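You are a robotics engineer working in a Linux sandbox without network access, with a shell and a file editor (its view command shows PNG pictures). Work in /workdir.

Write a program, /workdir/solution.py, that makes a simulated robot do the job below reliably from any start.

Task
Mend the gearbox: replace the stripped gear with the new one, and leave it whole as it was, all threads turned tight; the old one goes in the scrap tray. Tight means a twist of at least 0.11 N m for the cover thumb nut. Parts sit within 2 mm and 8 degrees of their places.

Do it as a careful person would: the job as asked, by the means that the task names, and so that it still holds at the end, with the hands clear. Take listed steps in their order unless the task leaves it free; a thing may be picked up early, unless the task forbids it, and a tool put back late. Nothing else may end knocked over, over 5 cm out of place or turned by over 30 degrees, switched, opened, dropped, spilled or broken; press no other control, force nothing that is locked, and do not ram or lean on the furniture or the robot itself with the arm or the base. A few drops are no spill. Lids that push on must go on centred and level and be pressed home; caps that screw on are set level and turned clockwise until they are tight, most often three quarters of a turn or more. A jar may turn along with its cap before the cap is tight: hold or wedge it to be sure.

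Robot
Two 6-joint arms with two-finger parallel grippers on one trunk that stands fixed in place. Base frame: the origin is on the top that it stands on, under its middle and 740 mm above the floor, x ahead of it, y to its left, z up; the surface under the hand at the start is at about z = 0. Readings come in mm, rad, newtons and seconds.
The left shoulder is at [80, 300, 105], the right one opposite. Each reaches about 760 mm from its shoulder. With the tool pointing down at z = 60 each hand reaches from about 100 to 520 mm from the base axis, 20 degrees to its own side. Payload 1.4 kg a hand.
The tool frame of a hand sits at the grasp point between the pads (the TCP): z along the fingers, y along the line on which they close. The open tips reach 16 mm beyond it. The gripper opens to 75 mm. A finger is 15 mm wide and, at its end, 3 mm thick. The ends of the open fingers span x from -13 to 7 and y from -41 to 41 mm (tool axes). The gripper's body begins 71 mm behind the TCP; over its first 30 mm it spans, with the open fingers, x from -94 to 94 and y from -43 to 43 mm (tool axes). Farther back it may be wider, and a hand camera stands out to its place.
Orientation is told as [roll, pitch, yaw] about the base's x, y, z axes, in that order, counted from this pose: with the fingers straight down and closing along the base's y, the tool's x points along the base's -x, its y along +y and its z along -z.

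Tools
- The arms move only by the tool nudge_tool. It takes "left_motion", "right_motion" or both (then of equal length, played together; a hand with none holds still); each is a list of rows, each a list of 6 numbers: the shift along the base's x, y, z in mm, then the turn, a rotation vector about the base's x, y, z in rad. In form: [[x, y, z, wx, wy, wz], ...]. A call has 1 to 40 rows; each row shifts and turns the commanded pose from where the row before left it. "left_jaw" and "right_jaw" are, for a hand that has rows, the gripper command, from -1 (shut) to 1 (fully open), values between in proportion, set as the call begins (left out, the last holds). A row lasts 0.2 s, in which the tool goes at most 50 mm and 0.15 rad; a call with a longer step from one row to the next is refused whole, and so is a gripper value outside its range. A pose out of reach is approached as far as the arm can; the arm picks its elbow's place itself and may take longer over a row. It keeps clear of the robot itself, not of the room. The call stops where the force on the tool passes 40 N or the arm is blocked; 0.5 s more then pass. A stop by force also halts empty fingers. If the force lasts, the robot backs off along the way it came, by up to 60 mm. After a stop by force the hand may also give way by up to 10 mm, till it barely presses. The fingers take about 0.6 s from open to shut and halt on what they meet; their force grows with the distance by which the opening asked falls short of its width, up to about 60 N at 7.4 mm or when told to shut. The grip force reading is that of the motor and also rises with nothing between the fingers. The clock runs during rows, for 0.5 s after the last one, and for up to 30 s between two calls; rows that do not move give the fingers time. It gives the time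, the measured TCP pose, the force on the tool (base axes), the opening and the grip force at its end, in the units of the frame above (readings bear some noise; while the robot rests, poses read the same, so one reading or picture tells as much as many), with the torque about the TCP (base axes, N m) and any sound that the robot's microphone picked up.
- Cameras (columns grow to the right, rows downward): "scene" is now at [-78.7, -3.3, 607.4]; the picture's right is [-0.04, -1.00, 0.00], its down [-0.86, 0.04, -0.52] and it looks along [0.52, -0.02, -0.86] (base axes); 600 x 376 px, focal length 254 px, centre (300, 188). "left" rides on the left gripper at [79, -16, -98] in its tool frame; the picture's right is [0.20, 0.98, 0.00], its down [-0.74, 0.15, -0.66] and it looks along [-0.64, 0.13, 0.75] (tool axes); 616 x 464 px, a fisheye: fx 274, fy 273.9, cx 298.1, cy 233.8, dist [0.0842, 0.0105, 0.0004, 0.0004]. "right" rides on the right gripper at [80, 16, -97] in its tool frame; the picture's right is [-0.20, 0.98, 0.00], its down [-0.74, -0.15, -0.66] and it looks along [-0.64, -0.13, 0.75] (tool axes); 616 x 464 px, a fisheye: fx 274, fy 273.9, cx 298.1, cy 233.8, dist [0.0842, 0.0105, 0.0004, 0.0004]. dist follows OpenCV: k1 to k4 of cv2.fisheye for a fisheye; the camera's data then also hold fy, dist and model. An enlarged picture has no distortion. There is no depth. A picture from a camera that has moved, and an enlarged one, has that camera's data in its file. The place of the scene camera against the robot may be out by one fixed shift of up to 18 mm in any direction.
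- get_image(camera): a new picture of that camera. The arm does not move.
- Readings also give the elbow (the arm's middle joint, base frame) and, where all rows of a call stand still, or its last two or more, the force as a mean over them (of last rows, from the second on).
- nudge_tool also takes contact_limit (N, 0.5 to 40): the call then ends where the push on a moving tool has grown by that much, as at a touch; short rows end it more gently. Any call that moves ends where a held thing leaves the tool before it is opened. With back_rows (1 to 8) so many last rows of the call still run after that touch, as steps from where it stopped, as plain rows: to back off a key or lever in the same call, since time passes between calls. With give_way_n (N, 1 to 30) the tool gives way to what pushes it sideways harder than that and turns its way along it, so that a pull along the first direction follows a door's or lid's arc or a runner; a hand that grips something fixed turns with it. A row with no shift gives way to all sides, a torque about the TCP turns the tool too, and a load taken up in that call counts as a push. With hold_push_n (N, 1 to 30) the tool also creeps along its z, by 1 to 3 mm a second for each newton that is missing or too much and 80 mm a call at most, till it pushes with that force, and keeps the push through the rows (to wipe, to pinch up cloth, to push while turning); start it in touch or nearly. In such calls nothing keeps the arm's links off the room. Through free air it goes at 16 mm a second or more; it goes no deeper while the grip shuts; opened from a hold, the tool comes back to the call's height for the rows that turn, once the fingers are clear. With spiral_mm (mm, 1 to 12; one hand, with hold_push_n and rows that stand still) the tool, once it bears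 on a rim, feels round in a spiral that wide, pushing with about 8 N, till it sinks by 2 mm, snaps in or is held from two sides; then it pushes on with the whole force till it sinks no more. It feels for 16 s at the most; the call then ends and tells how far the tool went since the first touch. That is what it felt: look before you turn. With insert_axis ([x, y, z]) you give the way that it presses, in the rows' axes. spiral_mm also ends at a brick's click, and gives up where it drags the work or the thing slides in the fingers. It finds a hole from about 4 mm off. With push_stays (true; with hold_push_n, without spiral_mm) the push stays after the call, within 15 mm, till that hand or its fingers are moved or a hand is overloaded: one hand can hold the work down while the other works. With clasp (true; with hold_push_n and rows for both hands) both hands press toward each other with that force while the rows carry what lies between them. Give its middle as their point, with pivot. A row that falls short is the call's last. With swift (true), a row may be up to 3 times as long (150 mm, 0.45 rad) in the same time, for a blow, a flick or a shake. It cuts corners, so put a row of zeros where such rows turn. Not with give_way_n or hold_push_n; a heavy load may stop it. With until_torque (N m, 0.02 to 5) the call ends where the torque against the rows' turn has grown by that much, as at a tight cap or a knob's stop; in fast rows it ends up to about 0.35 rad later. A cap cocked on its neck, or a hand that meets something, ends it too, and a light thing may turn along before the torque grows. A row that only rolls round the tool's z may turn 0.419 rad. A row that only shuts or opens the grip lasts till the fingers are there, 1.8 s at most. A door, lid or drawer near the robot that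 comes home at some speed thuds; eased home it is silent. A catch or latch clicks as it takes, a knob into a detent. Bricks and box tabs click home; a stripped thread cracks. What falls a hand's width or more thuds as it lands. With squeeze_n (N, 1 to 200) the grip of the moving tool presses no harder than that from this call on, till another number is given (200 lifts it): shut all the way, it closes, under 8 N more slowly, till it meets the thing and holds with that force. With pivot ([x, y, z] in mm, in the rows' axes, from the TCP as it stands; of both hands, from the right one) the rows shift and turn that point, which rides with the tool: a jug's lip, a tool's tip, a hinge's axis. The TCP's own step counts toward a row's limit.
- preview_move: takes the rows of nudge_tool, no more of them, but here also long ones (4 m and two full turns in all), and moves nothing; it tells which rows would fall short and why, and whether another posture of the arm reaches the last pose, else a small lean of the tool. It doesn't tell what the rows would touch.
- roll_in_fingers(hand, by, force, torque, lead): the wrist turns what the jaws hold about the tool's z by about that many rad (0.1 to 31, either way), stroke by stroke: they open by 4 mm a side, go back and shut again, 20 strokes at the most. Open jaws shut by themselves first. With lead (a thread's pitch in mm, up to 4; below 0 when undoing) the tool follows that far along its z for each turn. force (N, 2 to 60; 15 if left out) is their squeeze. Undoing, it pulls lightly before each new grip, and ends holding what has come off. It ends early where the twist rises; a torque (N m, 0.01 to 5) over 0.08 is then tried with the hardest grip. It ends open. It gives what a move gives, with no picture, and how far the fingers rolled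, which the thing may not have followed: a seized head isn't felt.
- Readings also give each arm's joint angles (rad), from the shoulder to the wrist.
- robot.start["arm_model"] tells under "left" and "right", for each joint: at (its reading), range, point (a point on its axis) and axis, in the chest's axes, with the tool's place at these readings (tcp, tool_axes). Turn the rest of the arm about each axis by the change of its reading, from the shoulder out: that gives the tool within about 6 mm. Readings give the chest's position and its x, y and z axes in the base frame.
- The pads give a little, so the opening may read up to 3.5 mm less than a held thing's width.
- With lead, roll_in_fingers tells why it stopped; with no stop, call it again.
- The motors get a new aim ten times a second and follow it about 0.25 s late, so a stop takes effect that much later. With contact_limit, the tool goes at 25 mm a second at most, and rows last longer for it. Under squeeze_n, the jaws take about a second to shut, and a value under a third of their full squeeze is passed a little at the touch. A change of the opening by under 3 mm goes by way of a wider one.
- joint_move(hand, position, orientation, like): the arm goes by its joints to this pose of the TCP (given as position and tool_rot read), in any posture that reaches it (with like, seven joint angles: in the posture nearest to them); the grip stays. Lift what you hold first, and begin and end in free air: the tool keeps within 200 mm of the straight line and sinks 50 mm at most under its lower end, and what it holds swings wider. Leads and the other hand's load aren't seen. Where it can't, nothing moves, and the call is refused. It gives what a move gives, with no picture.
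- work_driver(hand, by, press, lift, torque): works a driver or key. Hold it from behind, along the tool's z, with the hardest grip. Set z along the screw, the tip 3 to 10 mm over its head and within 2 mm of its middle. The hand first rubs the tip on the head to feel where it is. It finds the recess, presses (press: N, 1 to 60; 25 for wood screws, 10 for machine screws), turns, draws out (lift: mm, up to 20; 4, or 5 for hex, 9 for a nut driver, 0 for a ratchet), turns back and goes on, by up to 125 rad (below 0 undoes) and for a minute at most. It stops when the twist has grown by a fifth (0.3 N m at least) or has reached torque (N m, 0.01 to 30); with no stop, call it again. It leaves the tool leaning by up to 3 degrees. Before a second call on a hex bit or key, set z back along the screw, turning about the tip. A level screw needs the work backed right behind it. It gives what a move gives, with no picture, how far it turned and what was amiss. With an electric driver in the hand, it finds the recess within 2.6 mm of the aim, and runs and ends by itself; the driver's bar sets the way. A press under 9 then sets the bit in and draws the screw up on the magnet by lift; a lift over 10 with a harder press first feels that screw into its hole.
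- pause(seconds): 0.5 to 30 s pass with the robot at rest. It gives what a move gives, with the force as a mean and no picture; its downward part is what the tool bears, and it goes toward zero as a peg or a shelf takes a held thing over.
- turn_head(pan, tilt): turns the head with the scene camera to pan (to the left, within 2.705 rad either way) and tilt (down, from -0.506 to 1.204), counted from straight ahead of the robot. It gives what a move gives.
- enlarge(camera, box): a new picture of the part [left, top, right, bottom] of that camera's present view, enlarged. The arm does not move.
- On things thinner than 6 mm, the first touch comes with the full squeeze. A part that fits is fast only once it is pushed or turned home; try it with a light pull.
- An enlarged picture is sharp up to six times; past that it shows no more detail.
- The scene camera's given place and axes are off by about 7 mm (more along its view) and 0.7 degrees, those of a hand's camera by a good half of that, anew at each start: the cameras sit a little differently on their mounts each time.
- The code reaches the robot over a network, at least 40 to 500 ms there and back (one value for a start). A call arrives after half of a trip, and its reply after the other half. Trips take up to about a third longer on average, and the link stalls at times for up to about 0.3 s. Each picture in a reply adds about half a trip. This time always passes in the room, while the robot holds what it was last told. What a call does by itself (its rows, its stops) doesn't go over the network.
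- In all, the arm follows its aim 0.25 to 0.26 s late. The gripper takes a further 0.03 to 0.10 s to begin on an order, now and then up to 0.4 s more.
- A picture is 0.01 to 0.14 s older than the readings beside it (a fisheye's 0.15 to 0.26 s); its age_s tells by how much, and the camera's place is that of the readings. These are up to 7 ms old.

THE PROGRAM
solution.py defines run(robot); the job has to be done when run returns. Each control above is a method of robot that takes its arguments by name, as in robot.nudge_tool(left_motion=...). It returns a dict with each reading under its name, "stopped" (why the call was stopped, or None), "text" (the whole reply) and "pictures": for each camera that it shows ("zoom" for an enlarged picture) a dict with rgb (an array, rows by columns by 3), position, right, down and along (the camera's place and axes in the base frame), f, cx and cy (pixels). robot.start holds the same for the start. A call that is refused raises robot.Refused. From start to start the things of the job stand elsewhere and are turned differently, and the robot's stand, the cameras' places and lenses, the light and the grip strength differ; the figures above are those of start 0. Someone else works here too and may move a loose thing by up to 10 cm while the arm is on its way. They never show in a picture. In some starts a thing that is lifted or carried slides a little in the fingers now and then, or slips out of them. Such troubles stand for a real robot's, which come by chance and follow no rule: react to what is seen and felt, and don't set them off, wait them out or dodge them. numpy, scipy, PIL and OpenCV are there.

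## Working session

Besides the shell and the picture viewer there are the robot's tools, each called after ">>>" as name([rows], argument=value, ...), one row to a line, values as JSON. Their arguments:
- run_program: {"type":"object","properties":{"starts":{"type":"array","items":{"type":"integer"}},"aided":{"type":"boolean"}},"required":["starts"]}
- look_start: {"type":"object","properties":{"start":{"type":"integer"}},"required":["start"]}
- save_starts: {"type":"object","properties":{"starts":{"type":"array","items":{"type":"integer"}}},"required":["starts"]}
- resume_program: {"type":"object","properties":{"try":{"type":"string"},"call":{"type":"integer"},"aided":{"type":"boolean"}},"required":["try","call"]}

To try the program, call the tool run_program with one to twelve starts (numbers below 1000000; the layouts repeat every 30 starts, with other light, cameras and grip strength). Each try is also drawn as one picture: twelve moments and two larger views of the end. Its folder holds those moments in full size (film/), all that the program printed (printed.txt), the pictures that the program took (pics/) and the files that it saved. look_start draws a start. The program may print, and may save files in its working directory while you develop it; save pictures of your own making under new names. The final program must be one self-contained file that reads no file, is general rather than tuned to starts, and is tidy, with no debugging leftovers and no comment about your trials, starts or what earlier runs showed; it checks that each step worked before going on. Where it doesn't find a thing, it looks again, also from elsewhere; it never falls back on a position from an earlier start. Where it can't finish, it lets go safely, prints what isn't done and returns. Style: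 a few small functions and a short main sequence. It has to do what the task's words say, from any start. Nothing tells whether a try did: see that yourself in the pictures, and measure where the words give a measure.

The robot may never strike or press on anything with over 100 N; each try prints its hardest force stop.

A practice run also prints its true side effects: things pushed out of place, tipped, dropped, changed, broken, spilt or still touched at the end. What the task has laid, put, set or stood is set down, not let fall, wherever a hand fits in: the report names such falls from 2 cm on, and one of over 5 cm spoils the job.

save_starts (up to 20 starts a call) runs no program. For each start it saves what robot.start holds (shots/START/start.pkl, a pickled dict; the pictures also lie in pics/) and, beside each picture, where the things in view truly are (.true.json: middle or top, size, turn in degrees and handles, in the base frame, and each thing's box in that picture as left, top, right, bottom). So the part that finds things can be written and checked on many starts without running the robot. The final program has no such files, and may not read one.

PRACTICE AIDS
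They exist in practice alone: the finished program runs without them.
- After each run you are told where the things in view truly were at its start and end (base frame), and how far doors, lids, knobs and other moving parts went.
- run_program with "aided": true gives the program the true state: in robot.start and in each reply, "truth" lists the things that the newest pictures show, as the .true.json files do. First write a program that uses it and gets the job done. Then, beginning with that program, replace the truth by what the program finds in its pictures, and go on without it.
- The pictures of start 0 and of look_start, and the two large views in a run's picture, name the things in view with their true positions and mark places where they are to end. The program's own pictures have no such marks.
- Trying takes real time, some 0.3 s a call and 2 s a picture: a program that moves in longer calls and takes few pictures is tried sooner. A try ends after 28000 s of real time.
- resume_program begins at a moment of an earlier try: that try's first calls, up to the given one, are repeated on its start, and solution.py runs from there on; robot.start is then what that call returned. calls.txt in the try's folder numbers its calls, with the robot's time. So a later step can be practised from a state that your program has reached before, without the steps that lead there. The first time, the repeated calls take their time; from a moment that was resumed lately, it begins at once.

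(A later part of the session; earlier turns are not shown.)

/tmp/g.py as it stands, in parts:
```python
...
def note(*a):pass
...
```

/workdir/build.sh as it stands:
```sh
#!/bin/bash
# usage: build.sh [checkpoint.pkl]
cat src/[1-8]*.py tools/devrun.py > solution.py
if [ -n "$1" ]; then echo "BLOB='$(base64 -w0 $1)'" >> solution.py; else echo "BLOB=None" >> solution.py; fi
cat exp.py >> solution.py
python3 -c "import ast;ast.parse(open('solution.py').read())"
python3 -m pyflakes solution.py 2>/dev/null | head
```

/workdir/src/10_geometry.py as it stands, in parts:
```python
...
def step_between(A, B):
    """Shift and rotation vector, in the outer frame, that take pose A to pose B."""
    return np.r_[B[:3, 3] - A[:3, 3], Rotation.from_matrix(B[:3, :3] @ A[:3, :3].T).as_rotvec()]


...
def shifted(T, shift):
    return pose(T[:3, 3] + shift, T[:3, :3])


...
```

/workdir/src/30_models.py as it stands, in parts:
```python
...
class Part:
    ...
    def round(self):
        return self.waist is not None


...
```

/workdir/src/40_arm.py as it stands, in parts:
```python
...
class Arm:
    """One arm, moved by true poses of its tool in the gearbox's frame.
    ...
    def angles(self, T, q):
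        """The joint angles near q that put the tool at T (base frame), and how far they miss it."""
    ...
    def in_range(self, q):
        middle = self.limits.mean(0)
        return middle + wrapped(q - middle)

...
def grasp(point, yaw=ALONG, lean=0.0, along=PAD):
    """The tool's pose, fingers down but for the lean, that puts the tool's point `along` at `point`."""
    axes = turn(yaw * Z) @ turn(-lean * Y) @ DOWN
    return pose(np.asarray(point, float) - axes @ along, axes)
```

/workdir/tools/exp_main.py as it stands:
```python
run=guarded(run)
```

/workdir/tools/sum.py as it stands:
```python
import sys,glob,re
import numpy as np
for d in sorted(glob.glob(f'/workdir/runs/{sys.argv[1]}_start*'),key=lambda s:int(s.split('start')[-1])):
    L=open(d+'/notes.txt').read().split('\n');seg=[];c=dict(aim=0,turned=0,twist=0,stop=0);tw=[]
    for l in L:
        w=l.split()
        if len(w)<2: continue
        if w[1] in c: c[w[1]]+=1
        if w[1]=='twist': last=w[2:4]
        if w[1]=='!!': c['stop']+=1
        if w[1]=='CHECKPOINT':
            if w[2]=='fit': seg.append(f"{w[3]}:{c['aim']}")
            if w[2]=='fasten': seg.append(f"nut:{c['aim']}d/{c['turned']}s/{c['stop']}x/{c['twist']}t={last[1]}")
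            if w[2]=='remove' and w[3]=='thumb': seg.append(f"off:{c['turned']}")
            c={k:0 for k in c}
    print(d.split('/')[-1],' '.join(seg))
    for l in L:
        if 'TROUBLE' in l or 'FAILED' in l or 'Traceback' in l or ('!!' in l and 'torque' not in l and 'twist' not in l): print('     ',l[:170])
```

>>> run_program(starts=[33,36,39,41,42,51,54,55,59,46,57,37], aided=true)

```text
start 33: the program ran to its end; ended at 991 s after 525 calls; force stops 0; side effects: none; picture: runs/035_start33/film.png
truly, at the start (base frame, mm): new gear middle [289.0, -66.0, 7.0], turned 175.0 degrees; steel output gear middle [337.0, -178.0, 73.0], turned -90.0 degrees; gear cover middle [337.0, -158.0, 64.0], turned -90.0 degrees; cover thumb nut middle [337.0, -116.0, 87.0], turned -90.0 degrees; cover thumb nut middle [337.0, -200.0, 87.0], turned -90.0 degrees; scrap tray top [457.0, -172.0, 4.0], turned -163.0 degrees; white signal plug middle [415.0, 285.0, 5.0], turned -90.0 degrees; white signal plug middle [415.0, 329.0, 5.0], turned -90.0 degrees; yellow signal plug middle [415.0, 239.0, 5.0], turned -90.0 degrees; red signal plug middle [415.0, 375.0, 5.0], turned -90.0 degrees; white signal lead middle [314.0, 307.0, 2.0]; yellow signal plug middle [415.0, 195.0, 5.0], turned -90.0 degrees; yellow signal lead middle [314.0, 217.0, 2.0]; scrap tray middle [457.0, -172.0, 11.0], turned -163.0 degrees; servo leaflet middle [636.0, -209.0, 133.0], turned -90.0 degrees; wiring chart middle [646.0, 442.0, 133.0], turned -90.0 degrees
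truly, at the end (base frame, mm): steel output gear middle [337.0, -178.0, 73.0], turned -44.0 degrees; gear cover middle [337.0, -158.0, 64.0], turned -90.0 degrees; cover thumb nut middle [337.0, -116.0, 87.0], turned -140.0 degrees; cover thumb nut middle [337.0, -200.0, 87.0], turned -119.0 degrees; stripped gear middle [454.0, -168.0, 11.0], turned -88.0 degrees; scrap tray top [457.0, -172.0, 4.0], turned -163.0 degrees; white signal lead middle [314.0, 307.0, 2.0]; scrap tray middle [457.0, -172.0, 11.0], turned -163.0 degrees; white signal plug middle [415.0, 329.0, 5.0], turned -90.0 degrees; red signal plug middle [415.0, 375.0, 5.0], turned -90.0 degrees; yellow signal lead middle [314.0, 217.0, 2.0]; white signal plug middle [415.0, 285.0, 5.0], turned -90.0 degrees; yellow signal plug middle [415.0, 239.0, 5.0], turned -90.0 degrees; servo leaflet middle [636.0, -209.0, 133.0], turned -90.0 degrees; yellow signal plug middle [415.0, 195.0, 5.0], turned -90.0 degrees; spare gear block middle [397.0, 2.0, 12.0], turned -90.0 degrees
The gearbox is mended.

start 36: the program ran to its end; ended at 1139 s after 554 calls; force stops 0; side effects: none; picture: runs/035_start36/film.png
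truly, at the start (base frame, mm): new gear middle [433.0, 112.0, 7.0], turned -20.0 degrees; steel output gear middle [337.0, -128.0, 73.0], turned -90.0 degrees; gear cover middle [337.0, -108.0, 64.0], turned -90.0 degrees; cover thumb nut middle [337.0, -66.0, 87.0], turned -90.0 degrees; cover thumb nut middle [337.0, -150.0, 87.0], turned -90.0 degrees; scrap tray top [452.0, -164.0, 4.0], turned 15.0 degrees; yellow signal plug middle [415.0, 289.0, 5.0], turned -90.0 degrees; white signal plug middle [415.0, 335.0, 5.0], turned -90.0 degrees; yellow signal plug middle [415.0, 245.0, 5.0], turned -90.0 degrees; white signal plug middle [415.0, 379.0, 5.0], turned -90.0 degrees; yellow signal lead middle [314.0, 267.0, 2.0]; white signal lead middle [314.0, 357.0, 2.0]; red signal plug middle [415.0, 425.0, 5.0], turned -90.0 degrees; scrap tray middle [452.0, -164.0, 11.0], turned 15.0 degrees; spare gear block middle [397.0, 52.0, 12.0], turned -90.0 degrees; wiring chart middle [646.0, 492.0, 133.0], turned -90.0 degrees
truly, at the end (base frame, mm): new gear middle [337.0, -109.0, 62.0], turned 41.0 degrees; steel output gear middle [337.0, -128.0, 73.0], turned -89.0 degrees; gear cover middle [337.0, -108.0, 64.0], turned -90.0 degrees; cover thumb nut middle [337.0, -66.0, 87.0], turned 134.0 degrees; cover thumb nut middle [337.0, -150.0, 87.0], turned -173.0 degrees; stripped gear middle [452.0, -160.0, 11.0], turned -90.0 degrees; scrap tray top [452.0, -164.0, 4.0], turned 15.0 degrees; white signal lead middle [314.0, 357.0, 2.0]; yellow signal lead middle [314.0, 267.0, 2.0]; scrap tray middle [452.0, -164.0, 11.0], turned 15.0 degrees; white signal plug middle [415.0, 335.0, 5.0], turned -90.0 degrees; white signal plug middle [415.0, 379.0,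 5.0], turned -90.0 degrees; yellow signal plug middle [415.0, 289.0, 5.0], turned -90.0 degrees; red signal plug middle [415.0, 425.0, 5.0], turned -90.0 degrees; yellow signal plug middle [415.0, 245.0, 5.0], turned -90.0 degrees; servo leaflet middle [633.0, -54.0, 133.0], turned -87.0 degrees
The gearbox is mended.

start 39: the program ran to its end; ended at 1190 s after 572 calls; force stops 0; side effects: none; picture: runs/035_start39/film.png
truly, at the start (base frame, mm): new gear middle [162.0, -86.0, 7.0], turned -60.0 degrees; gear cover middle [237.0, -208.0, 64.0], turned -90.0 degrees; cover thumb nut middle [237.0, -166.0, 87.0], turned -90.0 degrees; cover thumb nut middle [237.0, -250.0, 87.0], turned -90.0 degrees; scrap tray top [230.0, -376.0, 4.0], turned -71.0 degrees; servo leaflet middle [512.0, -271.0, 133.0], turned -97.0 degrees; white signal plug middle [315.0, 279.0, 5.0], turned -90.0 degrees; red signal plug middle [315.0, 325.0, 5.0], turned -90.0 degrees; white signal plug middle [315.0, 235.0, 5.0], turned -90.0 degrees; yellow signal plug middle [315.0, 189.0, 5.0], turned -90.0 degrees; wiring chart middle [546.0, 392.0, 133.0], turned -90.0 degrees; yellow signal plug middle [315.0, 145.0, 5.0], turned -90.0 degrees; scrap tray middle [230.0, -376.0, 11.0], turned -71.0 degrees; white signal lead middle [214.0, 257.0, 2.0]; yellow signal lead middle [214.0, 167.0, 2.0]; spare gear block middle [297.0, -48.0, 12.0], turned -90.0 degrees
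truly, at the end (base frame, mm): steel output gear middle [237.0, -228.0, 73.0], turned -90.0 degrees; gear cover middle [237.0, -208.0, 64.0], turned -90.0 degrees; cover thumb nut middle [237.0, -166.0, 87.0], turned -117.0 degrees; cover thumb nut middle [237.0, -250.0, 87.0], turned -103.0 degrees; stripped gear middle [232.0, -373.0, 11.0], turned -91.0 degrees; scrap tray top [230.0, -376.0, 4.0], turned -71.0 degrees; servo leaflet middle [512.0, -271.0, 133.0], turned -97.0 degrees; red signal plug middle [315.0, 325.0, 5.0], turned -90.0 degrees; white signal plug middle [315.0, 279.0, 5.0], turned -90.0 degrees; white signal lead middle [214.0, 257.0, 2.0]; white signal plug middle [315.0, 235.0, 5.0], turned -90.0 degrees; scrap tray middle [230.0, -376.0, 11.0], turned -71.0 degrees; yellow signal plug middle [315.0, 189.0, 5.0], turned -90.0 degrees; yellow signal lead middle [214.0, 167.0, 2.0]; yellow signal plug middle [315.0, 145.0, 5.0], turned -90.0 degrees; wiring chart middle [546.0, 392.0, 133.0], turned -90.0 degrees
The gearbox is mended.

start 41: the program ran to its end; ended at 1013 s after 457 calls; force stops 0; side effects: none; picture: runs/035_start41/film.png
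truly, at the start (base frame, mm): new gear middle [301.0, -70.0, 7.0], turned -50.0 degrees; steel output gear middle [337.0, -178.0, 73.0], turned -90.0 degrees; gear cover middle [337.0, -158.0, 64.0], turned -90.0 degrees; cover thumb nut middle [337.0, -116.0, 87.0], turned -90.0 degrees; cover thumb nut middle [337.0, -200.0, 87.0], turned -90.0 degrees; scrap tray top [356.0, -319.0, 4.0], turned -112.0 degrees; white signal plug middle [415.0, 285.0, 5.0], turned -90.0 degrees; white signal plug middle [415.0, 329.0, 5.0], turned -90.0 degrees; scrap tray middle [356.0, -319.0, 11.0], turned -112.0 degrees; yellow signal plug middle [415.0, 239.0, 5.0], turned -90.0 degrees; red signal plug middle [415.0, 375.0, 5.0], turned -90.0 degrees; white signal lead middle [314.0, 307.0, 2.0]; yellow signal plug middle [415.0, 195.0, 5.0], turned -90.0 degrees; yellow signal lead middle [314.0, 217.0, 2.0]; wiring chart middle [646.0, 442.0, 133.0], turned -90.0 degrees; spare gear block middle [397.0, 2.0, 12.0], turned -90.0 degrees
truly, at the end (base frame, mm): steel output gear middle [337.0, -178.0, 73.0], turned -92.0 degrees; gear cover middle [337.0, -158.0, 64.0], turned -90.0 degrees; cover thumb nut middle [337.0, -116.0, 87.0], turned 164.0 degrees; cover thumb nut middle [337.0, -200.0, 87.0], turned -127.0 degrees; stripped gear middle [355.0, -318.0, 11.0], turned -90.0 degrees; scrap tray top [356.0, -319.0, 4.0], turned -112.0 degrees; scrap tray middle [356.0, -319.0, 11.0], turned -112.0 degrees; white signal lead middle [314.0, 307.0, 2.0]; red signal plug middle [415.0, 375.0, 5.0], turned -90.0 degrees; white signal plug middle [415.0, 329.0, 5.0], turned -90.0 degrees; yellow signal lead middle [314.0, 217.0, 2.0]; white signal plug middle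 [415.0, 285.0, 5.0], turned -90.0 degrees; yellow signal plug middle [415.0, 239.0, 5.0], turned -90.0 degrees; yellow signal plug middle [415.0, 195.0, 5.0], turned -90.0 degrees; spare gear block middle [397.0, 2.0, 12.0], turned -90.0 degrees; servo leaflet middle [633.0, -33.0, 133.0], turned -94.0 degrees
The gearbox is mended.

start 42: the program ran to its end; ended at 1048 s after 519 calls; force stops 0; side effects: none; picture: runs/035_start42/film.png
truly, at the start (base frame, mm): new gear middle [421.0, -33.0, 7.0], turned -109.0 degrees; steel output gear middle [337.0, -128.0, 73.0], turned -90.0 degrees; gear cover middle [337.0, -108.0, 64.0], turned -90.0 degrees; cover thumb nut middle [337.0, -66.0, 87.0], turned -90.0 degrees; cover thumb nut middle [337.0, -150.0, 87.0], turned -90.0 degrees; scrap tray top [352.0, -259.0, 4.0], turned -113.0 degrees; yellow signal plug middle [415.0, 289.0, 5.0], turned -90.0 degrees; white signal plug middle [415.0, 335.0, 5.0], turned -90.0 degrees; yellow signal plug middle [415.0, 245.0, 5.0], turned -90.0 degrees; scrap tray middle [352.0, -259.0, 11.0], turned -113.0 degrees; white signal plug middle [415.0, 379.0, 5.0], turned -90.0 degrees; yellow signal lead middle [314.0, 267.0, 2.0]; white signal lead middle [314.0, 357.0, 2.0]; red signal plug middle [415.0, 425.0, 5.0], turned -90.0 degrees; servo leaflet middle [615.0, -188.0, 133.0], turned -83.0 degrees; spare gear block middle [397.0, 52.0, 12.0], turned -90.0 degrees
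truly, at the end (base frame, mm): new gear middle [337.0, -109.0, 62.0], turned 73.0 degrees; steel output gear middle [337.0, -128.0, 73.0], turned -105.0 degrees; gear cover middle [337.0, -108.0, 64.0], turned -90.0 degrees; cover thumb nut middle [337.0, -66.0, 87.0], turned 87.0 degrees; cover thumb nut middle [337.0, -150.0, 87.0], turned -120.0 degrees; stripped gear middle [350.0, -260.0, 11.0], turned -82.0 degrees; scrap tray top [352.0, -259.0, 4.0], turned -113.0 degrees; scrap tray middle [352.0, -259.0, 11.0], turned -113.0 degrees; white signal lead middle [314.0, 357.0, 2.0]; yellow signal lead middle [314.0, 267.0, 2.0]; white signal plug middle [415.0, 335.0, 5.0], turned -90.0 degrees; white signal plug middle [415.0, 379.0, 5.0], turned -90.0 degrees; yellow signal plug middle [415.0, 289.0, 5.0], turned -90.0 degrees; red signal plug middle [415.0, 425.0, 5.0], turned -90.0 degrees; yellow signal plug middle [415.0, 245.0, 5.0], turned -90.0 degrees; servo leaflet middle [615.0, -188.0, 133.0], turned -83.0 degrees
The gearbox is mended.

start 51: the program ran to its end; ended at 973 s after 482 calls; force stops 0; side effects: none; picture: runs/035_start51/film.png
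truly, at the start (base frame, mm): new gear middle [251.0, -220.0, 7.0], turned 30.0 degrees; steel output gear middle [337.0, -228.0, 73.0], turned -90.0 degrees; gear cover middle [337.0, -208.0, 64.0], turned -90.0 degrees; cover thumb nut middle [337.0, -166.0, 87.0], turned -90.0 degrees; cover thumb nut middle [337.0, -250.0, 87.0], turned -90.0 degrees; scrap tray top [280.0, -356.0, 4.0], turned -39.0 degrees; white signal plug middle [415.0, 279.0, 5.0], turned -90.0 degrees; red signal plug middle [415.0, 325.0, 5.0], turned -90.0 degrees; white signal plug middle [415.0, 235.0, 5.0], turned -90.0 degrees; white signal lead middle [314.0, 257.0, 2.0]; yellow signal plug middle [415.0, 189.0, 5.0], turned -90.0 degrees; scrap tray middle [280.0, -356.0, 11.0], turned -39.0 degrees; yellow signal plug middle [415.0, 145.0, 5.0], turned -90.0 degrees; yellow signal lead middle [314.0, 167.0, 2.0]; servo leaflet middle [590.0, -117.0, 133.0], turned -95.0 degrees; wiring chart middle [646.0, 392.0, 133.0], turned -90.0 degrees
truly, at the end (base frame, mm): steel output gear middle [337.0, -228.0, 73.0], turned -86.0 degrees; gear cover middle [337.0, -208.0, 64.0], turned -90.0 degrees; cover thumb nut middle [337.0, -166.0, 87.0], turned 131.0 degrees; cover thumb nut middle [337.0, -250.0, 87.0], turned 103.0 degrees; stripped gear middle [277.0, -355.0, 11.0], turned -87.0 degrees; scrap tray top [280.0, -356.0, 4.0], turned -39.0 degrees; white signal lead middle [314.0, 257.0, 2.0]; scrap tray middle [280.0, -356.0, 11.0], turned -39.0 degrees; red signal plug middle [415.0, 325.0, 5.0], turned -90.0 degrees; white signal plug middle [415.0, 279.0, 5.0], turned -90.0 degrees; white signal plug middle [415.0, 235.0, 5.0], turned -90.0 degrees; yellow signal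 lead middle [314.0, 167.0, 2.0]; yellow signal plug middle [415.0, 189.0, 5.0], turned -90.0 degrees; servo leaflet middle [590.0, -117.0, 133.0], turned -95.0 degrees; spare gear block middle [397.0, -48.0, 12.0], turned -90.0 degrees; yellow signal plug middle [415.0, 145.0, 5.0], turned -90.0 degrees
The gearbox is mended.

start 54: the program ran to its end; ended at 1035 s after 534 calls; force stops 0; side effects: none; picture: runs/035_start54/film.png
truly, at the start (base frame, mm): new gear middle [211.0, -133.0, 7.0], turned 103.0 degrees; steel output gear middle [287.0, -178.0, 73.0], turned -90.0 degrees; gear cover middle [287.0, -158.0, 64.0], turned -90.0 degrees; cover thumb nut middle [287.0, -116.0, 87.0], turned -90.0 degrees; cover thumb nut middle [287.0, -200.0, 87.0], turned -90.0 degrees; scrap tray top [399.0, -204.0, 4.0], turned -148.0 degrees; white signal plug middle [365.0, 285.0, 5.0], turned -90.0 degrees; white signal plug middle [365.0, 329.0, 5.0], turned -90.0 degrees; yellow signal plug middle [365.0, 239.0, 5.0], turned -90.0 degrees; red signal plug middle [365.0, 375.0, 5.0], turned -90.0 degrees; scrap tray middle [399.0, -204.0, 11.0], turned -148.0 degrees; yellow signal plug middle [365.0, 195.0, 5.0], turned -90.0 degrees; white signal lead middle [264.0, 307.0, 2.0]; yellow signal lead middle [264.0, 217.0, 2.0]; servo leaflet middle [590.0, -139.0, 133.0], turned -91.0 degrees; wiring chart middle [596.0, 442.0, 133.0], turned -90.0 degrees
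truly, at the end (base frame, mm): steel output gear middle [287.0, -178.0, 73.0], turned -89.0 degrees; gear cover middle [287.0, -158.0, 64.0], turned -90.0 degrees; cover thumb nut middle [287.0, -116.0, 87.0], turned 46.0 degrees; cover thumb nut middle [287.0, -200.0, 87.0], turned 133.0 degrees; stripped gear middle [397.0, -204.0, 11.0], turned -89.0 degrees; scrap tray top [399.0, -204.0, 4.0], turned -148.0 degrees; white signal lead middle [264.0, 307.0, 2.0]; scrap tray middle [399.0, -204.0, 11.0], turned -148.0 degrees; red signal plug middle [365.0, 375.0, 5.0], turned -90.0 degrees; white signal plug middle [365.0, 329.0, 5.0], turned -90.0 degrees; white signal plug middle [365.0, 285.0, 5.0], turned -90.0 degrees; yellow signal lead middle [264.0, 217.0, 2.0]; yellow signal plug middle [365.0, 239.0, 5.0], turned -90.0 degrees; servo leaflet middle [590.0, -139.0, 133.0], turned -91.0 degrees; yellow signal plug middle [365.0, 195.0, 5.0], turned -90.0 degrees; wiring chart middle [596.0, 442.0, 133.0], turned -90.0 degrees
The gearbox is mended.

start 55: the program ran to its end; ended at 999 s after 504 calls; force stops 0; side effects: none; picture: runs/035_start55/film.png
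truly, at the start (base frame, mm): new gear middle [254.0, -167.0, 7.0], turned -35.0 degrees; steel output gear middle [337.0, -128.0, 73.0], turned -90.0 degrees; gear cover middle [337.0, -108.0, 64.0], turned -90.0 degrees; cover thumb nut middle [337.0, -66.0, 87.0], turned -90.0 degrees; cover thumb nut middle [337.0, -150.0, 87.0], turned -90.0 degrees; scrap tray top [362.0, -308.0, 4.0], turned -70.0 degrees; yellow signal plug middle [415.0, 289.0, 5.0], turned -90.0 degrees; white signal plug middle [415.0, 335.0, 5.0], turned -90.0 degrees; scrap tray middle [362.0, -308.0, 11.0], turned -70.0 degrees; yellow signal plug middle [415.0, 245.0, 5.0], turned -90.0 degrees; white signal plug middle [415.0, 379.0, 5.0], turned -90.0 degrees; yellow signal lead middle [314.0, 267.0, 2.0]; white signal lead middle [314.0, 357.0, 2.0]; red signal plug middle [415.0, 425.0, 5.0], turned -90.0 degrees; spare gear block middle [397.0, 52.0, 12.0], turned -90.0 degrees; servo leaflet middle [627.0, -98.0, 133.0], turned -88.0 degrees
truly, at the end (base frame, mm): steel output gear middle [337.0, -128.0, 73.0], turned -81.0 degrees; gear cover middle [337.0, -108.0, 64.0], turned -90.0 degrees; cover thumb nut middle [337.0, -66.0, 87.0], turned -143.0 degrees; cover thumb nut middle [337.0, -150.0, 87.0], turned -152.0 degrees; stripped gear middle [362.0, -305.0, 11.0], turned -90.0 degrees; scrap tray top [362.0, -308.0, 4.0], turned -70.0 degrees; scrap tray middle [362.0, -308.0, 11.0], turned -70.0 degrees; white signal lead middle [314.0, 357.0, 2.0]; yellow signal lead middle [314.0, 267.0, 2.0]; white signal plug middle [415.0, 379.0, 5.0], turned -90.0 degrees; white signal plug middle [415.0, 335.0, 5.0], turned -90.0 degrees; red signal plug middle [415.0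, 425.0, 5.0], turned -90.0 degrees; yellow signal plug middle [415.0, 289.0, 5.0], turned -90.0 degrees; yellow signal plug middle [415.0, 245.0, 5.0], turned -90.0 degrees; servo leaflet middle [627.0, -98.0, 133.0], turned -88.0 degrees; spare gear block middle [397.0, 52.0, 12.0], turned -90.0 degrees
The gearbox is mended.

start 59: the program ran to its end; ended at 1033 s after 534 calls; force stops 0; side effects: none; picture: runs/035_start59/film.png
truly, at the start (base frame, mm): new gear middle [304.0, 76.0, 7.0], turned -34.0 degrees; steel output gear middle [337.0, -128.0, 73.0], turned -90.0 degrees; gear cover middle [337.0, -108.0, 64.0], turned -90.0 degrees; cover thumb nut middle [337.0, -66.0, 87.0], turned -90.0 degrees; cover thumb nut middle [337.0, -150.0, 87.0], turned -90.0 degrees; scrap tray top [447.0, -233.0, 4.0], turned -123.0 degrees; yellow signal plug middle [415.0, 289.0, 5.0], turned -90.0 degrees; white signal plug middle [415.0, 335.0, 5.0], turned -90.0 degrees; yellow signal plug middle [415.0, 245.0, 5.0], turned -90.0 degrees; scrap tray middle [447.0, -233.0, 11.0], turned -123.0 degrees; white signal plug middle [415.0, 379.0, 5.0], turned -90.0 degrees; yellow signal lead middle [314.0, 267.0, 2.0]; white signal lead middle [314.0, 357.0, 2.0]; red signal plug middle [415.0, 425.0, 5.0], turned -90.0 degrees; servo leaflet middle [643.0, -214.0, 133.0], turned -90.0 degrees; spare gear block middle [397.0, 52.0, 12.0], turned -90.0 degrees
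truly, at the end (base frame, mm): new gear middle [337.0, -109.0, 62.0], turned 25.0 degrees; steel output gear middle [337.0, -128.0, 73.0], turned -151.0 degrees; gear cover middle [337.0, -108.0, 64.0], turned -90.0 degrees; cover thumb nut middle [337.0, -66.0, 87.0], turned -133.0 degrees; cover thumb nut middle [337.0, -150.0, 87.0], turned -106.0 degrees; stripped gear middle [446.0, -228.0, 11.0], turned -70.0 degrees; scrap tray top [447.0, -233.0, 4.0], turned -123.0 degrees; white signal lead middle [314.0, 357.0, 2.0]; scrap tray middle [447.0, -233.0, 11.0], turned -123.0 degrees; yellow signal lead middle [314.0, 267.0, 2.0]; white signal plug middle [415.0, 379.0, 5.0], turned -90.0 degrees; white signal plug middle [415.0, 335.0, 5.0], turned -90.0 degrees; red signal plug middle [415.0, 425.0, 5.0], turned -90.0 degrees; yellow signal plug middle [415.0, 289.0, 5.0], turned -90.0 degrees; yellow signal plug middle [415.0, 245.0, 5.0], turned -90.0 degrees; servo leaflet middle [643.0, -214.0, 133.0], turned -90.0 degrees
The gearbox is mended.

start 46: the program ran to its end; ended at 1507 s after 752 calls; force stops 0; side effects: none; picture: runs/035_start46/film.png
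truly, at the start (base frame, mm): new gear middle [262.0, -71.0, 10.0], turned -34.0 degrees; gear cover middle [237.0, -158.0, 64.0], turned -90.0 degrees; cover thumb nut middle [237.0, -116.0, 87.0], turned -90.0 degrees; cover thumb nut middle [237.0, -200.0, 87.0], turned -90.0 degrees; scrap tray top [361.0, -123.0, 4.0], turned 50.0 degrees; white signal plug middle [315.0, 285.0, 5.0], turned -90.0 degrees; white signal plug middle [315.0, 329.0, 5.0], turned -90.0 degrees; yellow signal plug middle [315.0, 239.0, 5.0], turned -90.0 degrees; red signal plug middle [315.0, 375.0, 5.0], turned -90.0 degrees; yellow signal plug middle [315.0, 195.0, 5.0], turned -90.0 degrees; servo leaflet middle [536.0, -164.0, 133.0], turned -90.0 degrees; wiring chart middle [546.0, 442.0, 133.0], turned -90.0 degrees; scrap tray middle [361.0, -123.0, 11.0], turned 50.0 degrees; white signal lead middle [214.0, 307.0, 2.0]; yellow signal lead middle [214.0, 217.0, 2.0]; spare gear block middle [297.0, 2.0, 12.0], turned -90.0 degrees
truly, at the end (base frame, mm): steel output gear middle [237.0, -178.0, 73.0], turned -90.0 degrees; gear cover middle [237.0, -158.0, 64.0], turned -90.0 degrees; cover thumb nut middle [237.0, -116.0, 87.0], turned -116.0 degrees; cover thumb nut middle [237.0, -200.0, 87.0], turned -122.0 degrees; stripped gear middle [362.0, -120.0, 11.0], turned -91.0 degrees; scrap tray top [361.0, -123.0, 4.0], turned 49.0 degrees; red signal plug middle [315.0, 375.0, 5.0], turned -90.0 degrees; white signal plug middle [315.0, 329.0, 5.0], turned -90.0 degrees; white signal plug middle [315.0, 285.0, 5.0], turned -90.0 degrees; white signal lead middle [214.0, 307.0, 2.0]; servo leaflet middle [536.0, -164.0, 133.0], turned -90.0 degrees; yellow signal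 plug middle [315.0, 239.0, 5.0], turned -90.0 degrees; yellow signal lead middle [214.0, 217.0, 2.0]; yellow signal plug middle [315.0, 195.0, 5.0], turned -90.0 degrees; scrap tray middle [361.0, -123.0, 11.0], turned 49.0 degrees; wiring chart middle [546.0, 442.0, 133.0], turned -90.0 degrees
The gearbox is mended.

start 57: the program ran to its end; ended at 1314 s after 688 calls; force stops 0; side effects: none; picture: runs/035_start57/film.png
truly, at the start (base frame, mm): new gear middle [427.0, 121.0, 7.0], turned -153.0 degrees; steel output gear middle [337.0, -128.0, 73.0], turned -90.0 degrees; gear cover middle [337.0, -108.0, 64.0], turned -90.0 degrees; cover thumb nut middle [337.0, -66.0, 87.0], turned -90.0 degrees; cover thumb nut middle [337.0, -150.0, 87.0], turned -90.0 degrees; scrap tray top [194.0, -207.0, 4.0], turned 127.0 degrees; yellow signal plug middle [415.0, 289.0, 5.0], turned -90.0 degrees; white signal plug middle [415.0, 335.0, 5.0], turned -90.0 degrees; yellow signal plug middle [415.0, 245.0, 5.0], turned -90.0 degrees; white signal plug middle [415.0, 379.0, 5.0], turned -90.0 degrees; yellow signal lead middle [314.0, 267.0, 2.0]; white signal lead middle [314.0, 357.0, 2.0]; red signal plug middle [415.0, 425.0, 5.0], turned -90.0 degrees; scrap tray middle [194.0, -207.0, 11.0], turned 127.0 degrees; spare gear block middle [397.0, 52.0, 12.0], turned -90.0 degrees; servo leaflet middle [606.0, -56.0, 133.0], turned -93.0 degrees
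truly, at the end (base frame, mm): new gear middle [337.0, -109.0, 62.0], turned -106.0 degrees; steel output gear middle [337.0, -128.0, 73.0], turned -86.0 degrees; gear cover middle [337.0, -108.0, 64.0], turned -90.0 degrees; cover thumb nut middle [337.0, -66.0, 87.0], turned 99.0 degrees; cover thumb nut middle [337.0, -150.0, 87.0], turned -153.0 degrees; stripped gear middle [194.0, -206.0, 11.0], turned -87.0 degrees; scrap tray top [194.0, -207.0, 4.0], turned 127.0 degrees; white signal lead middle [314.0, 357.0, 2.0]; yellow signal lead middle [314.0, 267.0, 2.0]; white signal plug middle [415.0, 379.0, 5.0], turned -90.0 degrees; white signal plug middle [415.0, 335.0, 5.0], turned -90.0 degrees; red signal plug middle [415.0, 425.0, 5.0], turned -90.0 degrees; yellow signal plug middle [415.0, 289.0, 5.0], turned -90.0 degrees; yellow signal plug middle [415.0, 245.0, 5.0], turned -90.0 degrees; scrap tray middle [194.0, -207.0, 11.0], turned 127.0 degrees; servo leaflet middle [606.0, -56.0, 133.0], turned -93.0 degrees
The gearbox is mended.

start 37: the program ran to its end; ended at 620 s after 315 calls; force stops 0; side effects: none; picture: runs/035_start37/film.png
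truly, at the start (base frame, mm): new gear middle [459.0, 27.0, 7.0], turned -96.0 degrees; steel output gear middle [337.0, -228.0, 73.0], turned -90.0 degrees; gear cover middle [337.0, -208.0, 64.0], turned -90.0 degrees; cover thumb nut middle [337.0, -166.0, 87.0], turned -90.0 degrees; cover thumb nut middle [337.0, -250.0, 87.0], turned -90.0 degrees; scrap tray top [381.0, -353.0, 4.0], turned 18.0 degrees; white signal plug middle [415.0, 279.0, 5.0], turned -90.0 degrees; red signal plug middle [415.0, 325.0, 5.0], turned -90.0 degrees; white signal plug middle [415.0, 235.0, 5.0], turned -90.0 degrees; scrap tray middle [381.0, -353.0, 11.0], turned 18.0 degrees; white signal lead middle [314.0, 257.0, 2.0]; yellow signal plug middle [415.0, 189.0, 5.0], turned -90.0 degrees; yellow signal plug middle [415.0, 145.0, 5.0], turned -90.0 degrees; yellow signal lead middle [314.0, 167.0, 2.0]; servo leaflet middle [606.0, -213.0, 133.0], turned -89.0 degrees; wiring chart middle [646.0, 392.0, 133.0], turned -90.0 degrees
truly, at the end (base frame, mm): black first gear middle [337.0, -191.0, 57.0], turned -90.0 degrees; new gear middle [337.0, -209.0, 62.0], turned -80.0 degrees; steel output gear middle [337.0, -228.0, 73.0], turned -88.0 degrees; gear cover middle [165.0, -238.0, 17.0], turned -90.0 degrees; cover thumb nut middle [256.0, -176.0, 7.0], turned -90.0 degrees; cover thumb nut middle [254.0, -225.0, 7.0], turned -72.0 degrees; stripped gear middle [379.0, -353.0, 11.0], turned -90.0 degrees; scrap tray top [381.0, -353.0, 4.0], turned 18.0 degrees; scrap tray middle [381.0, -353.0, 11.0], turned 18.0 degrees; white signal lead middle [314.0, 257.0, 2.0]; red signal plug middle [415.0, 325.0, 5.0], turned -90.0 degrees; white signal plug middle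 [415.0, 279.0, 5.0], turned -90.0 degrees; servo leaflet middle [606.0, -213.0, 133.0], turned -89.0 degrees; white signal plug middle [415.0, 235.0, 5.0], turned -90.0 degrees; yellow signal lead middle [314.0, 167.0, 2.0]; yellow signal plug middle [415.0, 189.0, 5.0], turned -90.0 degrees
Stopped: the cover is out of reach. Not done: fit the cover, fasten the thumb nut, fasten the thumb nut
```

```bash
cd /workdir && python3 tools/sum.py 035 | cut -c1-190 | head -50; grep -n -E "cover" runs/035_start37/notes.txt | cut -c1-170 | head -20
```

```text
035_start33 off:11 off:11 new:3 output:2 cover:1 nut:1d/10s/1x/8t=0.25 nut:2d/11s/2x/14t=0.29
035_start36 off:11 off:11 new:1 output:1 cover:1 nut:2d/11s/2x/11t=0.25 nut:1d/13s/5x/39t=0.28
035_start37 off:11 off:11 new:1 output:1
      [304] TROUBLE fit the cover is out of reach TRUE [-172  -30   17]t0
      [306] TROUBLE fit the cover is out of reach TRUE [-172  -30   17]t0
      [308] TROUBLE fit the cover is out of reach TRUE [-172  -30   17]t0
      [310] TROUBLE fit the cover is out of reach TRUE [-172  -30   17]t0
      [312] TROUBLE fit the cover is out of reach TRUE [-172  -30   17]t0
      [314] TROUBLE fit the cover is out of reach TRUE [-172  -30   17]t0
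      [314] FAILED the cover is out of reach
035_start39 off:11 off:11 new:1 output:1 cover:1 nut:1d/12s/3x/27t=0.28 nut:1d/14s/6x/46t=0.33
035_start41 off:11 off:11 new:1 output:1 cover:1 nut:1d/10s/1x/10t=0.34 nut:1d/12s/2x/16t=0.37
035_start42 off:11 off:11 new:1 output:1 cover:1 nut:1d/10s/0x/10t=0.32 nut:1d/11s/0x/7t=0.32
035_start46 off:11 off:11 new:2 output:1 cover:1 nut:2d/13s/4x/25t=0.37 nut:15d/11s/2x/11t=0.4
035_start51 off:11 off:11 new:1 output:1 cover:1 nut:1d/11s/2x/18t=0.26 nut:1d/11s/3x/21t=0.33
035_start54 off:11 off:11 new:2 output:3 cover:1 nut:2d/11s/1x/6t=0.26 nut:1d/11s/3x/24t=0.26
035_start55 off:11 off:11 new:1 output:1 cover:3 nut:1d/11s/1x/10t=0.28 nut:1d/11s/1x/9t=0.37
035_start57 off:11 off:11 new:3 output:3 cover:1 nut:3d/11s/2x/17t=0.33 nut:1d/13s/4x/35t=0.27
      [209] TROUBLE fit the arm did not get where it was sent TRUE [ 90 229   7]t0
      [225] TROUBLE fit the fingers missed the new gear TRUE [ 90 229   7]t0
035_start59 off:11 off:11 new:1 output:3 cover:1 nut:1d/12s/3x/21t=0.28 nut:1d/11s/2x/13t=0.39
70:[138] set down cover True [-104.35  -95.81   -1.03] [ 1.2  0.  10.1]
71:[140] CHECKPOINT remove cover t 345.5 real 22:16:52
129:[296] hover cover [-104.35  -95.81   -1.03] by [0. 0. 0. 0. 0. 0.] inf TRUE [-172  -30   17]t0
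130:[301] identify cover [-175.18  -34.78   -4.16] 1.0 0.07 [0.66 1.49 1.5 ] TRUE [-172  -30   17]t0
131:[304] identify cover [-169.73  -38.3    -4.57] 1.0 0.09 [0.81 2.41 2.48] TRUE [-172  -30   17]t0
132:[304] TROUBLE fit the cover is out of reach TRUE [-172  -30   17]t0
133:[306] TROUBLE fit the cover is out of reach TRUE [-172  -30   17]t0
134:[308] TROUBLE fit the cover is out of reach TRUE [-172  -30   17]t0
135:[310] TROUBLE fit the cover is out of reach TRUE [-172  -30   17]t0
136:[312] TROUBLE fit the cover is out of reach TRUE [-172  -30   17]t0
137:[314] TROUBLE fit the cover is out of reach TRUE [-172  -30   17]t0
138:[314] FAILED the cover is out of reach
```

```bash
cd /workdir && cat > exp.py <<'E'
@guarded
def run(robot):
    a=Arm(robot,'right')
    for yaw in (90,0):
      for r in (120,105,90,75):
        for head in (-40,0,36,70,100):
            p=np.array([80+r*np.cos(np.radians(head)),-300+r*np.sin(np.radians(head)),10.])
            T=grasp(p,np.radians(yaw));up=shifted(T,100*Z);mid=grasp((80+200*np.cos(np.radians(head)),-300+200*np.sin(np.radians(head)),110),np.radians(yaw))
            rows=[step_between(A,B).tolist() for A,B in [(a.read,mid),(mid,up),(up,T)]]
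            rep=robot.preview_move(right_motion=rows)
            q,miss=a.angles(T,np.r_[np.radians(head),a.zero[1:]])
            note(yaw,r,head,np.degrees(a.in_range(q)).round(),round(miss,2),rep['text'][:210].replace('\n',' '))
E
./build.sh
```

```text
(no output)
```

>>> run_program(starts=[37], aided=true)

```text
start 37: the program ran to its end; ended at 4 s after 40 calls; force stops 0; side effects: none; picture: runs/036_start37/film.png
truly, at the start (base frame, mm): new gear middle [459.0, 27.0, 7.0], turned -96.0 degrees; steel output gear middle [337.0, -228.0, 73.0], turned -90.0 degrees; gear cover middle [337.0, -208.0, 64.0], turned -90.0 degrees; cover thumb nut middle [337.0, -166.0, 87.0], turned -90.0 degrees; cover thumb nut middle [337.0, -250.0, 87.0], turned -90.0 degrees; scrap tray top [381.0, -353.0, 4.0], turned 18.0 degrees; white signal plug middle [415.0, 279.0, 5.0], turned -90.0 degrees; red signal plug middle [415.0, 325.0, 5.0], turned -90.0 degrees; white signal plug middle [415.0, 235.0, 5.0], turned -90.0 degrees; scrap tray middle [381.0, -353.0, 11.0], turned 18.0 degrees; white signal lead middle [314.0, 257.0, 2.0]; yellow signal plug middle [415.0, 189.0, 5.0], turned -90.0 degrees; yellow signal plug middle [415.0, 145.0, 5.0], turned -90.0 degrees; yellow signal lead middle [314.0, 167.0, 2.0]; servo leaflet middle [606.0, -213.0, 133.0], turned -89.0 degrees; wiring chart middle [646.0, 392.0, 133.0], turned -90.0 degrees
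truly, at the end (base frame, mm): new gear middle [459.0, 27.0, 7.0], turned -96.0 degrees; steel output gear middle [337.0, -228.0, 73.0], turned -90.0 degrees; gear cover middle [337.0, -208.0, 64.0], turned -90.0 degrees; cover thumb nut middle [337.0, -166.0, 87.0], turned -90.0 degrees; cover thumb nut middle [337.0, -250.0, 87.0], turned -90.0 degrees; scrap tray top [381.0, -353.0, 4.0], turned 18.0 degrees; white signal plug middle [415.0, 279.0, 5.0], turned -90.0 degrees; red signal plug middle [415.0, 325.0, 5.0], turned -90.0 degrees; white signal plug middle [415.0, 235.0, 5.0], turned -90.0 degrees; scrap tray middle [381.0, -353.0, 11.0], turned 18.0 degrees; white signal lead middle [314.0, 257.0, 2.0]; yellow signal plug middle [415.0, 189.0, 5.0], turned -90.0 degrees; yellow signal plug middle [415.0, 145.0, 5.0], turned -90.0 degrees; yellow signal lead middle [314.0, 167.0, 2.0]; servo leaflet middle [606.0, -213.0, 133.0], turned -89.0 degrees; wiring chart middle [646.0, 392.0, 133.0], turned -90.0 degrees
```

```bash
cd /workdir && cp tools/exp_main.py exp.py; cut -c1-260 runs/036_start37/notes.txt
```

```text
[1] 90 120 -40 [ -16.  -34.  151.   63.   90. -106.] 0.0 right hand would fall short: row 3 (row 3: the arm would meet the robot's body; short by 66.0 mm and 0.0 rad; no clear posture reaches the last pose from here; it does with the tool turned by [-0.524, 0.
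[2] 90 120 0 [ 18. -25. 147.  59.  90. -72.] 0.0 every row is in reach
[3] 90 120 36 [ 45. -21. 144.  56.  90. -45.] 0.0 every row is in reach
[4] 90 120 70 [ 69. -19. 143.  56.  90. -21.] 0.0 right hand would fall short: row 3 (row 3: the arm would meet the robot's body; short by 47.0 mm and 0.0 rad; no clear posture reaches the last pose from here)
[5] 90 120 100 [ 90. -21. 144.  57.  90.   0.] 0.0 right hand would fall short: row 1, 3 (row 1: the arm would meet the robot's body; short by 4.0 mm and 0.017 rad; no clear posture reaches the last pose from here; it does with the tool turned by [0.0, -0.524,
[6] 90 105 -40 [ -13.  -39.  153.   66.   90. -103.] 0.0 right hand would fall short: row 2, 3 (row 2: joint 4 at its end (1 is at the shoulder); short by 5.0 mm and 0.0 rad; no clear posture reaches the last pose from here; it does with the tool turned by [0.
[7] 90 105 0 [ 20. -29. 149.  61.  90. -70.] 0.0 right hand would fall short: row 3 (row 3: the arm would meet the robot's body; short by 39.0 mm and 0.0 rad; no clear posture reaches the last pose from here; it does with the tool turned by [-0.262, 0.0, 0.0]
[8] 90 105 36 [ 45. -25. 146.  58.  90. -45.] 0.0 every row is in reach
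[9] 90 105 70 [ 69. -23. 146.  58.  90. -21.] 0.0 right hand would fall short: row 3 (row 3: the arm would meet the robot's body; short by 57.0 mm and 0.0 rad; no clear posture reaches the last pose from here)
[10] 90 105 100 [ 89. -25. 147.  58.  90.  -1.] 0.0 right hand would fall short: row 1, 3 (row 1: the arm would meet the robot's body; short by 4.0 mm and 0.017 rad; no clear posture reaches the last pose from here; it does with the tool turned by [-0.524, 0.0
[11] 90 90 -40 [ -8. -43. 154.  69.  90. -98.] 0.0 right hand would fall short: row 2, 3 (row 2: joint 4 at its end (1 is at the shoulder); short by 21.0 mm and 0.0 rad; no clear posture reaches the last pose from here)
[12] 90 90 0 [ 22. -34. 151.  63.  90. -68.] 0.0 right hand would fall short: row 3 (row 3: the arm would meet the robot's body; short by 81.0 mm and 0.0 rad; no clear posture reaches the last pose from here; it does with the tool turned by [-0.367, 0.367, 0.
[13] 90 90 36 [ 46. -29. 149.  60.  90. -44.] 0.0 right hand would fall short: row 3 (row 3: the arm would meet the robot's body; short by 74.0 mm and 0.0 rad; no clear posture reaches the last pose from here; it does with the tool turned by [-0.192, 0.192, 0.
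[14] 90 90 70 [ 69. -28. 148.  60.  90. -21.] 0.0 right hand would fall short: row 3 (row 3: the arm would meet the robot's body; short by 63.0 mm and 0.0 rad; no clear posture reaches the last pose from here)
[15] 90 90 100 [ 88. -29. 149.  60.  90.  -2.] 0.0 right hand would fall short: row 1, 3 (row 1: the arm would meet the robot's body; short by 4.0 mm and 0.017 rad; no clear posture reaches the last pose from here)
[16] 90 75 -40 [ -2. -47. 155.  72.  90. -92.] 0.0 right hand would fall short: row 2, 3 (row 2: joint 4 at its end (1 is at the shoulder); short by 36.0 mm and 0.0 rad; no clear posture reaches the last pose from here)
[17] 90 75 0 [ 25. -38. 152.  66.  90. -65.] 0.0 right hand would fall short: row 2, 3 (row 2: the arm would meet the robot's body; short by 12.0 mm and 0.0 rad; no clear posture reaches the last pose from here; it does with the tool turned by [0.0, 0.524, 0.
[18] 90 75 36 [ 48. -33. 151.  63.  90. -42.] 0.0 right hand would fall short: row 2, 3 (row 2: the arm would meet the robot's body; short by 13.0 mm and 0.0 rad; no clear posture reaches the last pose from here)
[19] 90 75 70 [ 68. -32. 150.  62.  90. -22.] 0.0 right hand would fall short: row 3 (row 3: the arm would meet the robot's body; short by 100.0 mm and 0.0 rad; no clear posture reaches the last pose from here)
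[20] 90 75 100 [ 87. -34. 151.  63.  90.  -3.] 0.0 right hand would fall short: row 1, 2, 3 (row 1: the arm would meet the robot's body; short by 4.0 mm and 0.017 rad; no clear posture reaches the last pose from here)
[21] 0 120 -40 [-26. -18. 142.  55.  90. -26.] 0.0 right hand would fall short: row 3 (row 3: the arm would meet the robot's body; short by 31.0 mm and 0.0 rad; no clear posture reaches the last pose from here; it does with the tool turned by [0.0, 0.262, 0.0]
[22] 0 120 0 [ -0. -15. 141.  55.  90.  -0.] 0.0 right hand would fall short: row 3 (row 3: the arm would meet the robot's body; short by 41.0 mm and 0.0 rad; no clear posture reaches the last pose from here; it does with the tool turned by [-0.192, 0.192, 0.
[23] 0 120 36 [ 24. -17. 142.  55.  90.  24.] 0.0 every row is in reach
[24] 0 120 70 [ 47. -23. 146.  58.  90.  47.] 0.0 every row is in reach
[25] 0 120 100 [ 69. -32. 150.  62.  90.  69.] 0.0 right hand would fall short: row 3 (row 3: the arm would meet the robot's body; short by 64.0 mm and 0.0 rad; no clear posture reaches the last pose from here)
[26] 0 105 -40 [-25. -22. 145.  57.  90. -25.] 0.0 right hand would fall short: row 3 (row 3: the arm would meet the robot's body; short by 49.0 mm and 0.0 rad; no clear posture reaches the last pose from here; it does with the tool turned by [0.192, 0.192, 0.
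[27] 0 105 0 [ -0. -19. 143.  56.  90.  -0.] 0.0 right hand would fall short: row 3 (row 3: the arm would meet the robot's body; short by 55.0 mm and 0.0 rad; no clear posture reaches the last pose from here; it does with the tool turned by [-0.524, 0.0, 0.0]
[28] 0 105 36 [ 22. -21. 144.  57.  90.  22.] 0.0 every row is in reach
[29] 0 105 70 [ 44. -27. 148.  59.  90.  44.] 0.0 right hand would fall short: row 3 (row 3: the arm would meet the robot's body; short by 54.0 mm and 0.0 rad; no clear posture reaches the last pose from here; it does with the tool turned by [-0.262, 0.0, 0.0]
[30] 0 105 100 [ 66. -35. 151.  64.  90.  66.] 0.0 right hand would fall short: row 2, 3 (row 2: the arm would meet the robot's body; short by 6.0 mm and 0.0 rad; no clear posture reaches the last pose from here)
[31] 0 90 -40 [-23. -26. 147.  59.  90. -23.] 0.0 right hand would fall short: row 3 (row 3: the arm would meet the robot's body; short by 60.0 mm and 0.0 rad; no clear posture reaches the last pose from here; it does with the tool turned by [0.367, 0.367, 0.0
[32] 0 90 0 [ -0. -23. 146.  58.  90.  -0.] 0.0 right hand would fall short: row 3 (row 3: the arm would meet the robot's body; short by 69.0 mm and 0.0 rad; no clear posture reaches the last pose from here; it does with the tool turned by [-0.367, 0.367, 0.
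[33] 0 90 36 [ 21. -25. 147.  58.  90.  21.] 0.0 every row is in reach
[34] 0 90 70 [ 41. -31. 150.  61.  90.  41.] 0.0 right hand would fall short: row 2, 3 (row 2: the arm would meet the robot's body; short by 6.0 mm and 0.0 rad; no clear posture reaches the last pose from here; it does with the tool turned by [-0.192, 0.192, 
[35] 0 90 100 [ 61. -39. 153.  66.  90.  61.] 0.0 right hand would fall short: row 2, 3 (row 2: the arm would meet the robot's body; short by 22.0 mm and 0.0 rad; no clear posture reaches the last pose from here)
[36] 0 75 -40 [-21. -30. 149.  61.  90. -21.] 0.0 right hand would fall short: row 3 (row 3: the arm would meet the robot's body; short by 71.0 mm and 0.0 rad; no clear posture reaches the last pose from here; it does with the tool turned by [0.367, 0.367, 0.0
[37] 0 75 0 [  0. -27. 148.  59.  90.  -0.] 0.0 right hand would fall short: row 3 (row 3: the arm would meet the robot's body; short by 85.0 mm and 0.0 rad; no clear posture reaches the last pose from here; it does with the tool turned by [-0.367, 0.367, 0.
[38] 0 75 36 [ 19. -29. 149.  61.  90.  19.] 0.0 every row is in reach
[39] 0 75 70 [ 38. -35. 151.  64.  90.  38.] 0.0 right hand would fall short: row 2, 3 (row 2: the arm would meet the robot's body; short by 22.0 mm and 0.0 rad; no clear posture reaches the last pose from here; it does with the tool turned by [-0.367, 0.367,
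[40] 0 75 100 [ 55. -43. 154.  69.  90.  55.] 0.0 right hand would fall short: row 2, 3 (row 2: the arm would meet the robot's body; short by 36.0 mm and 0.0 rad; no clear posture reaches the last pose from here)
[40] END t None real 23:01:24
```

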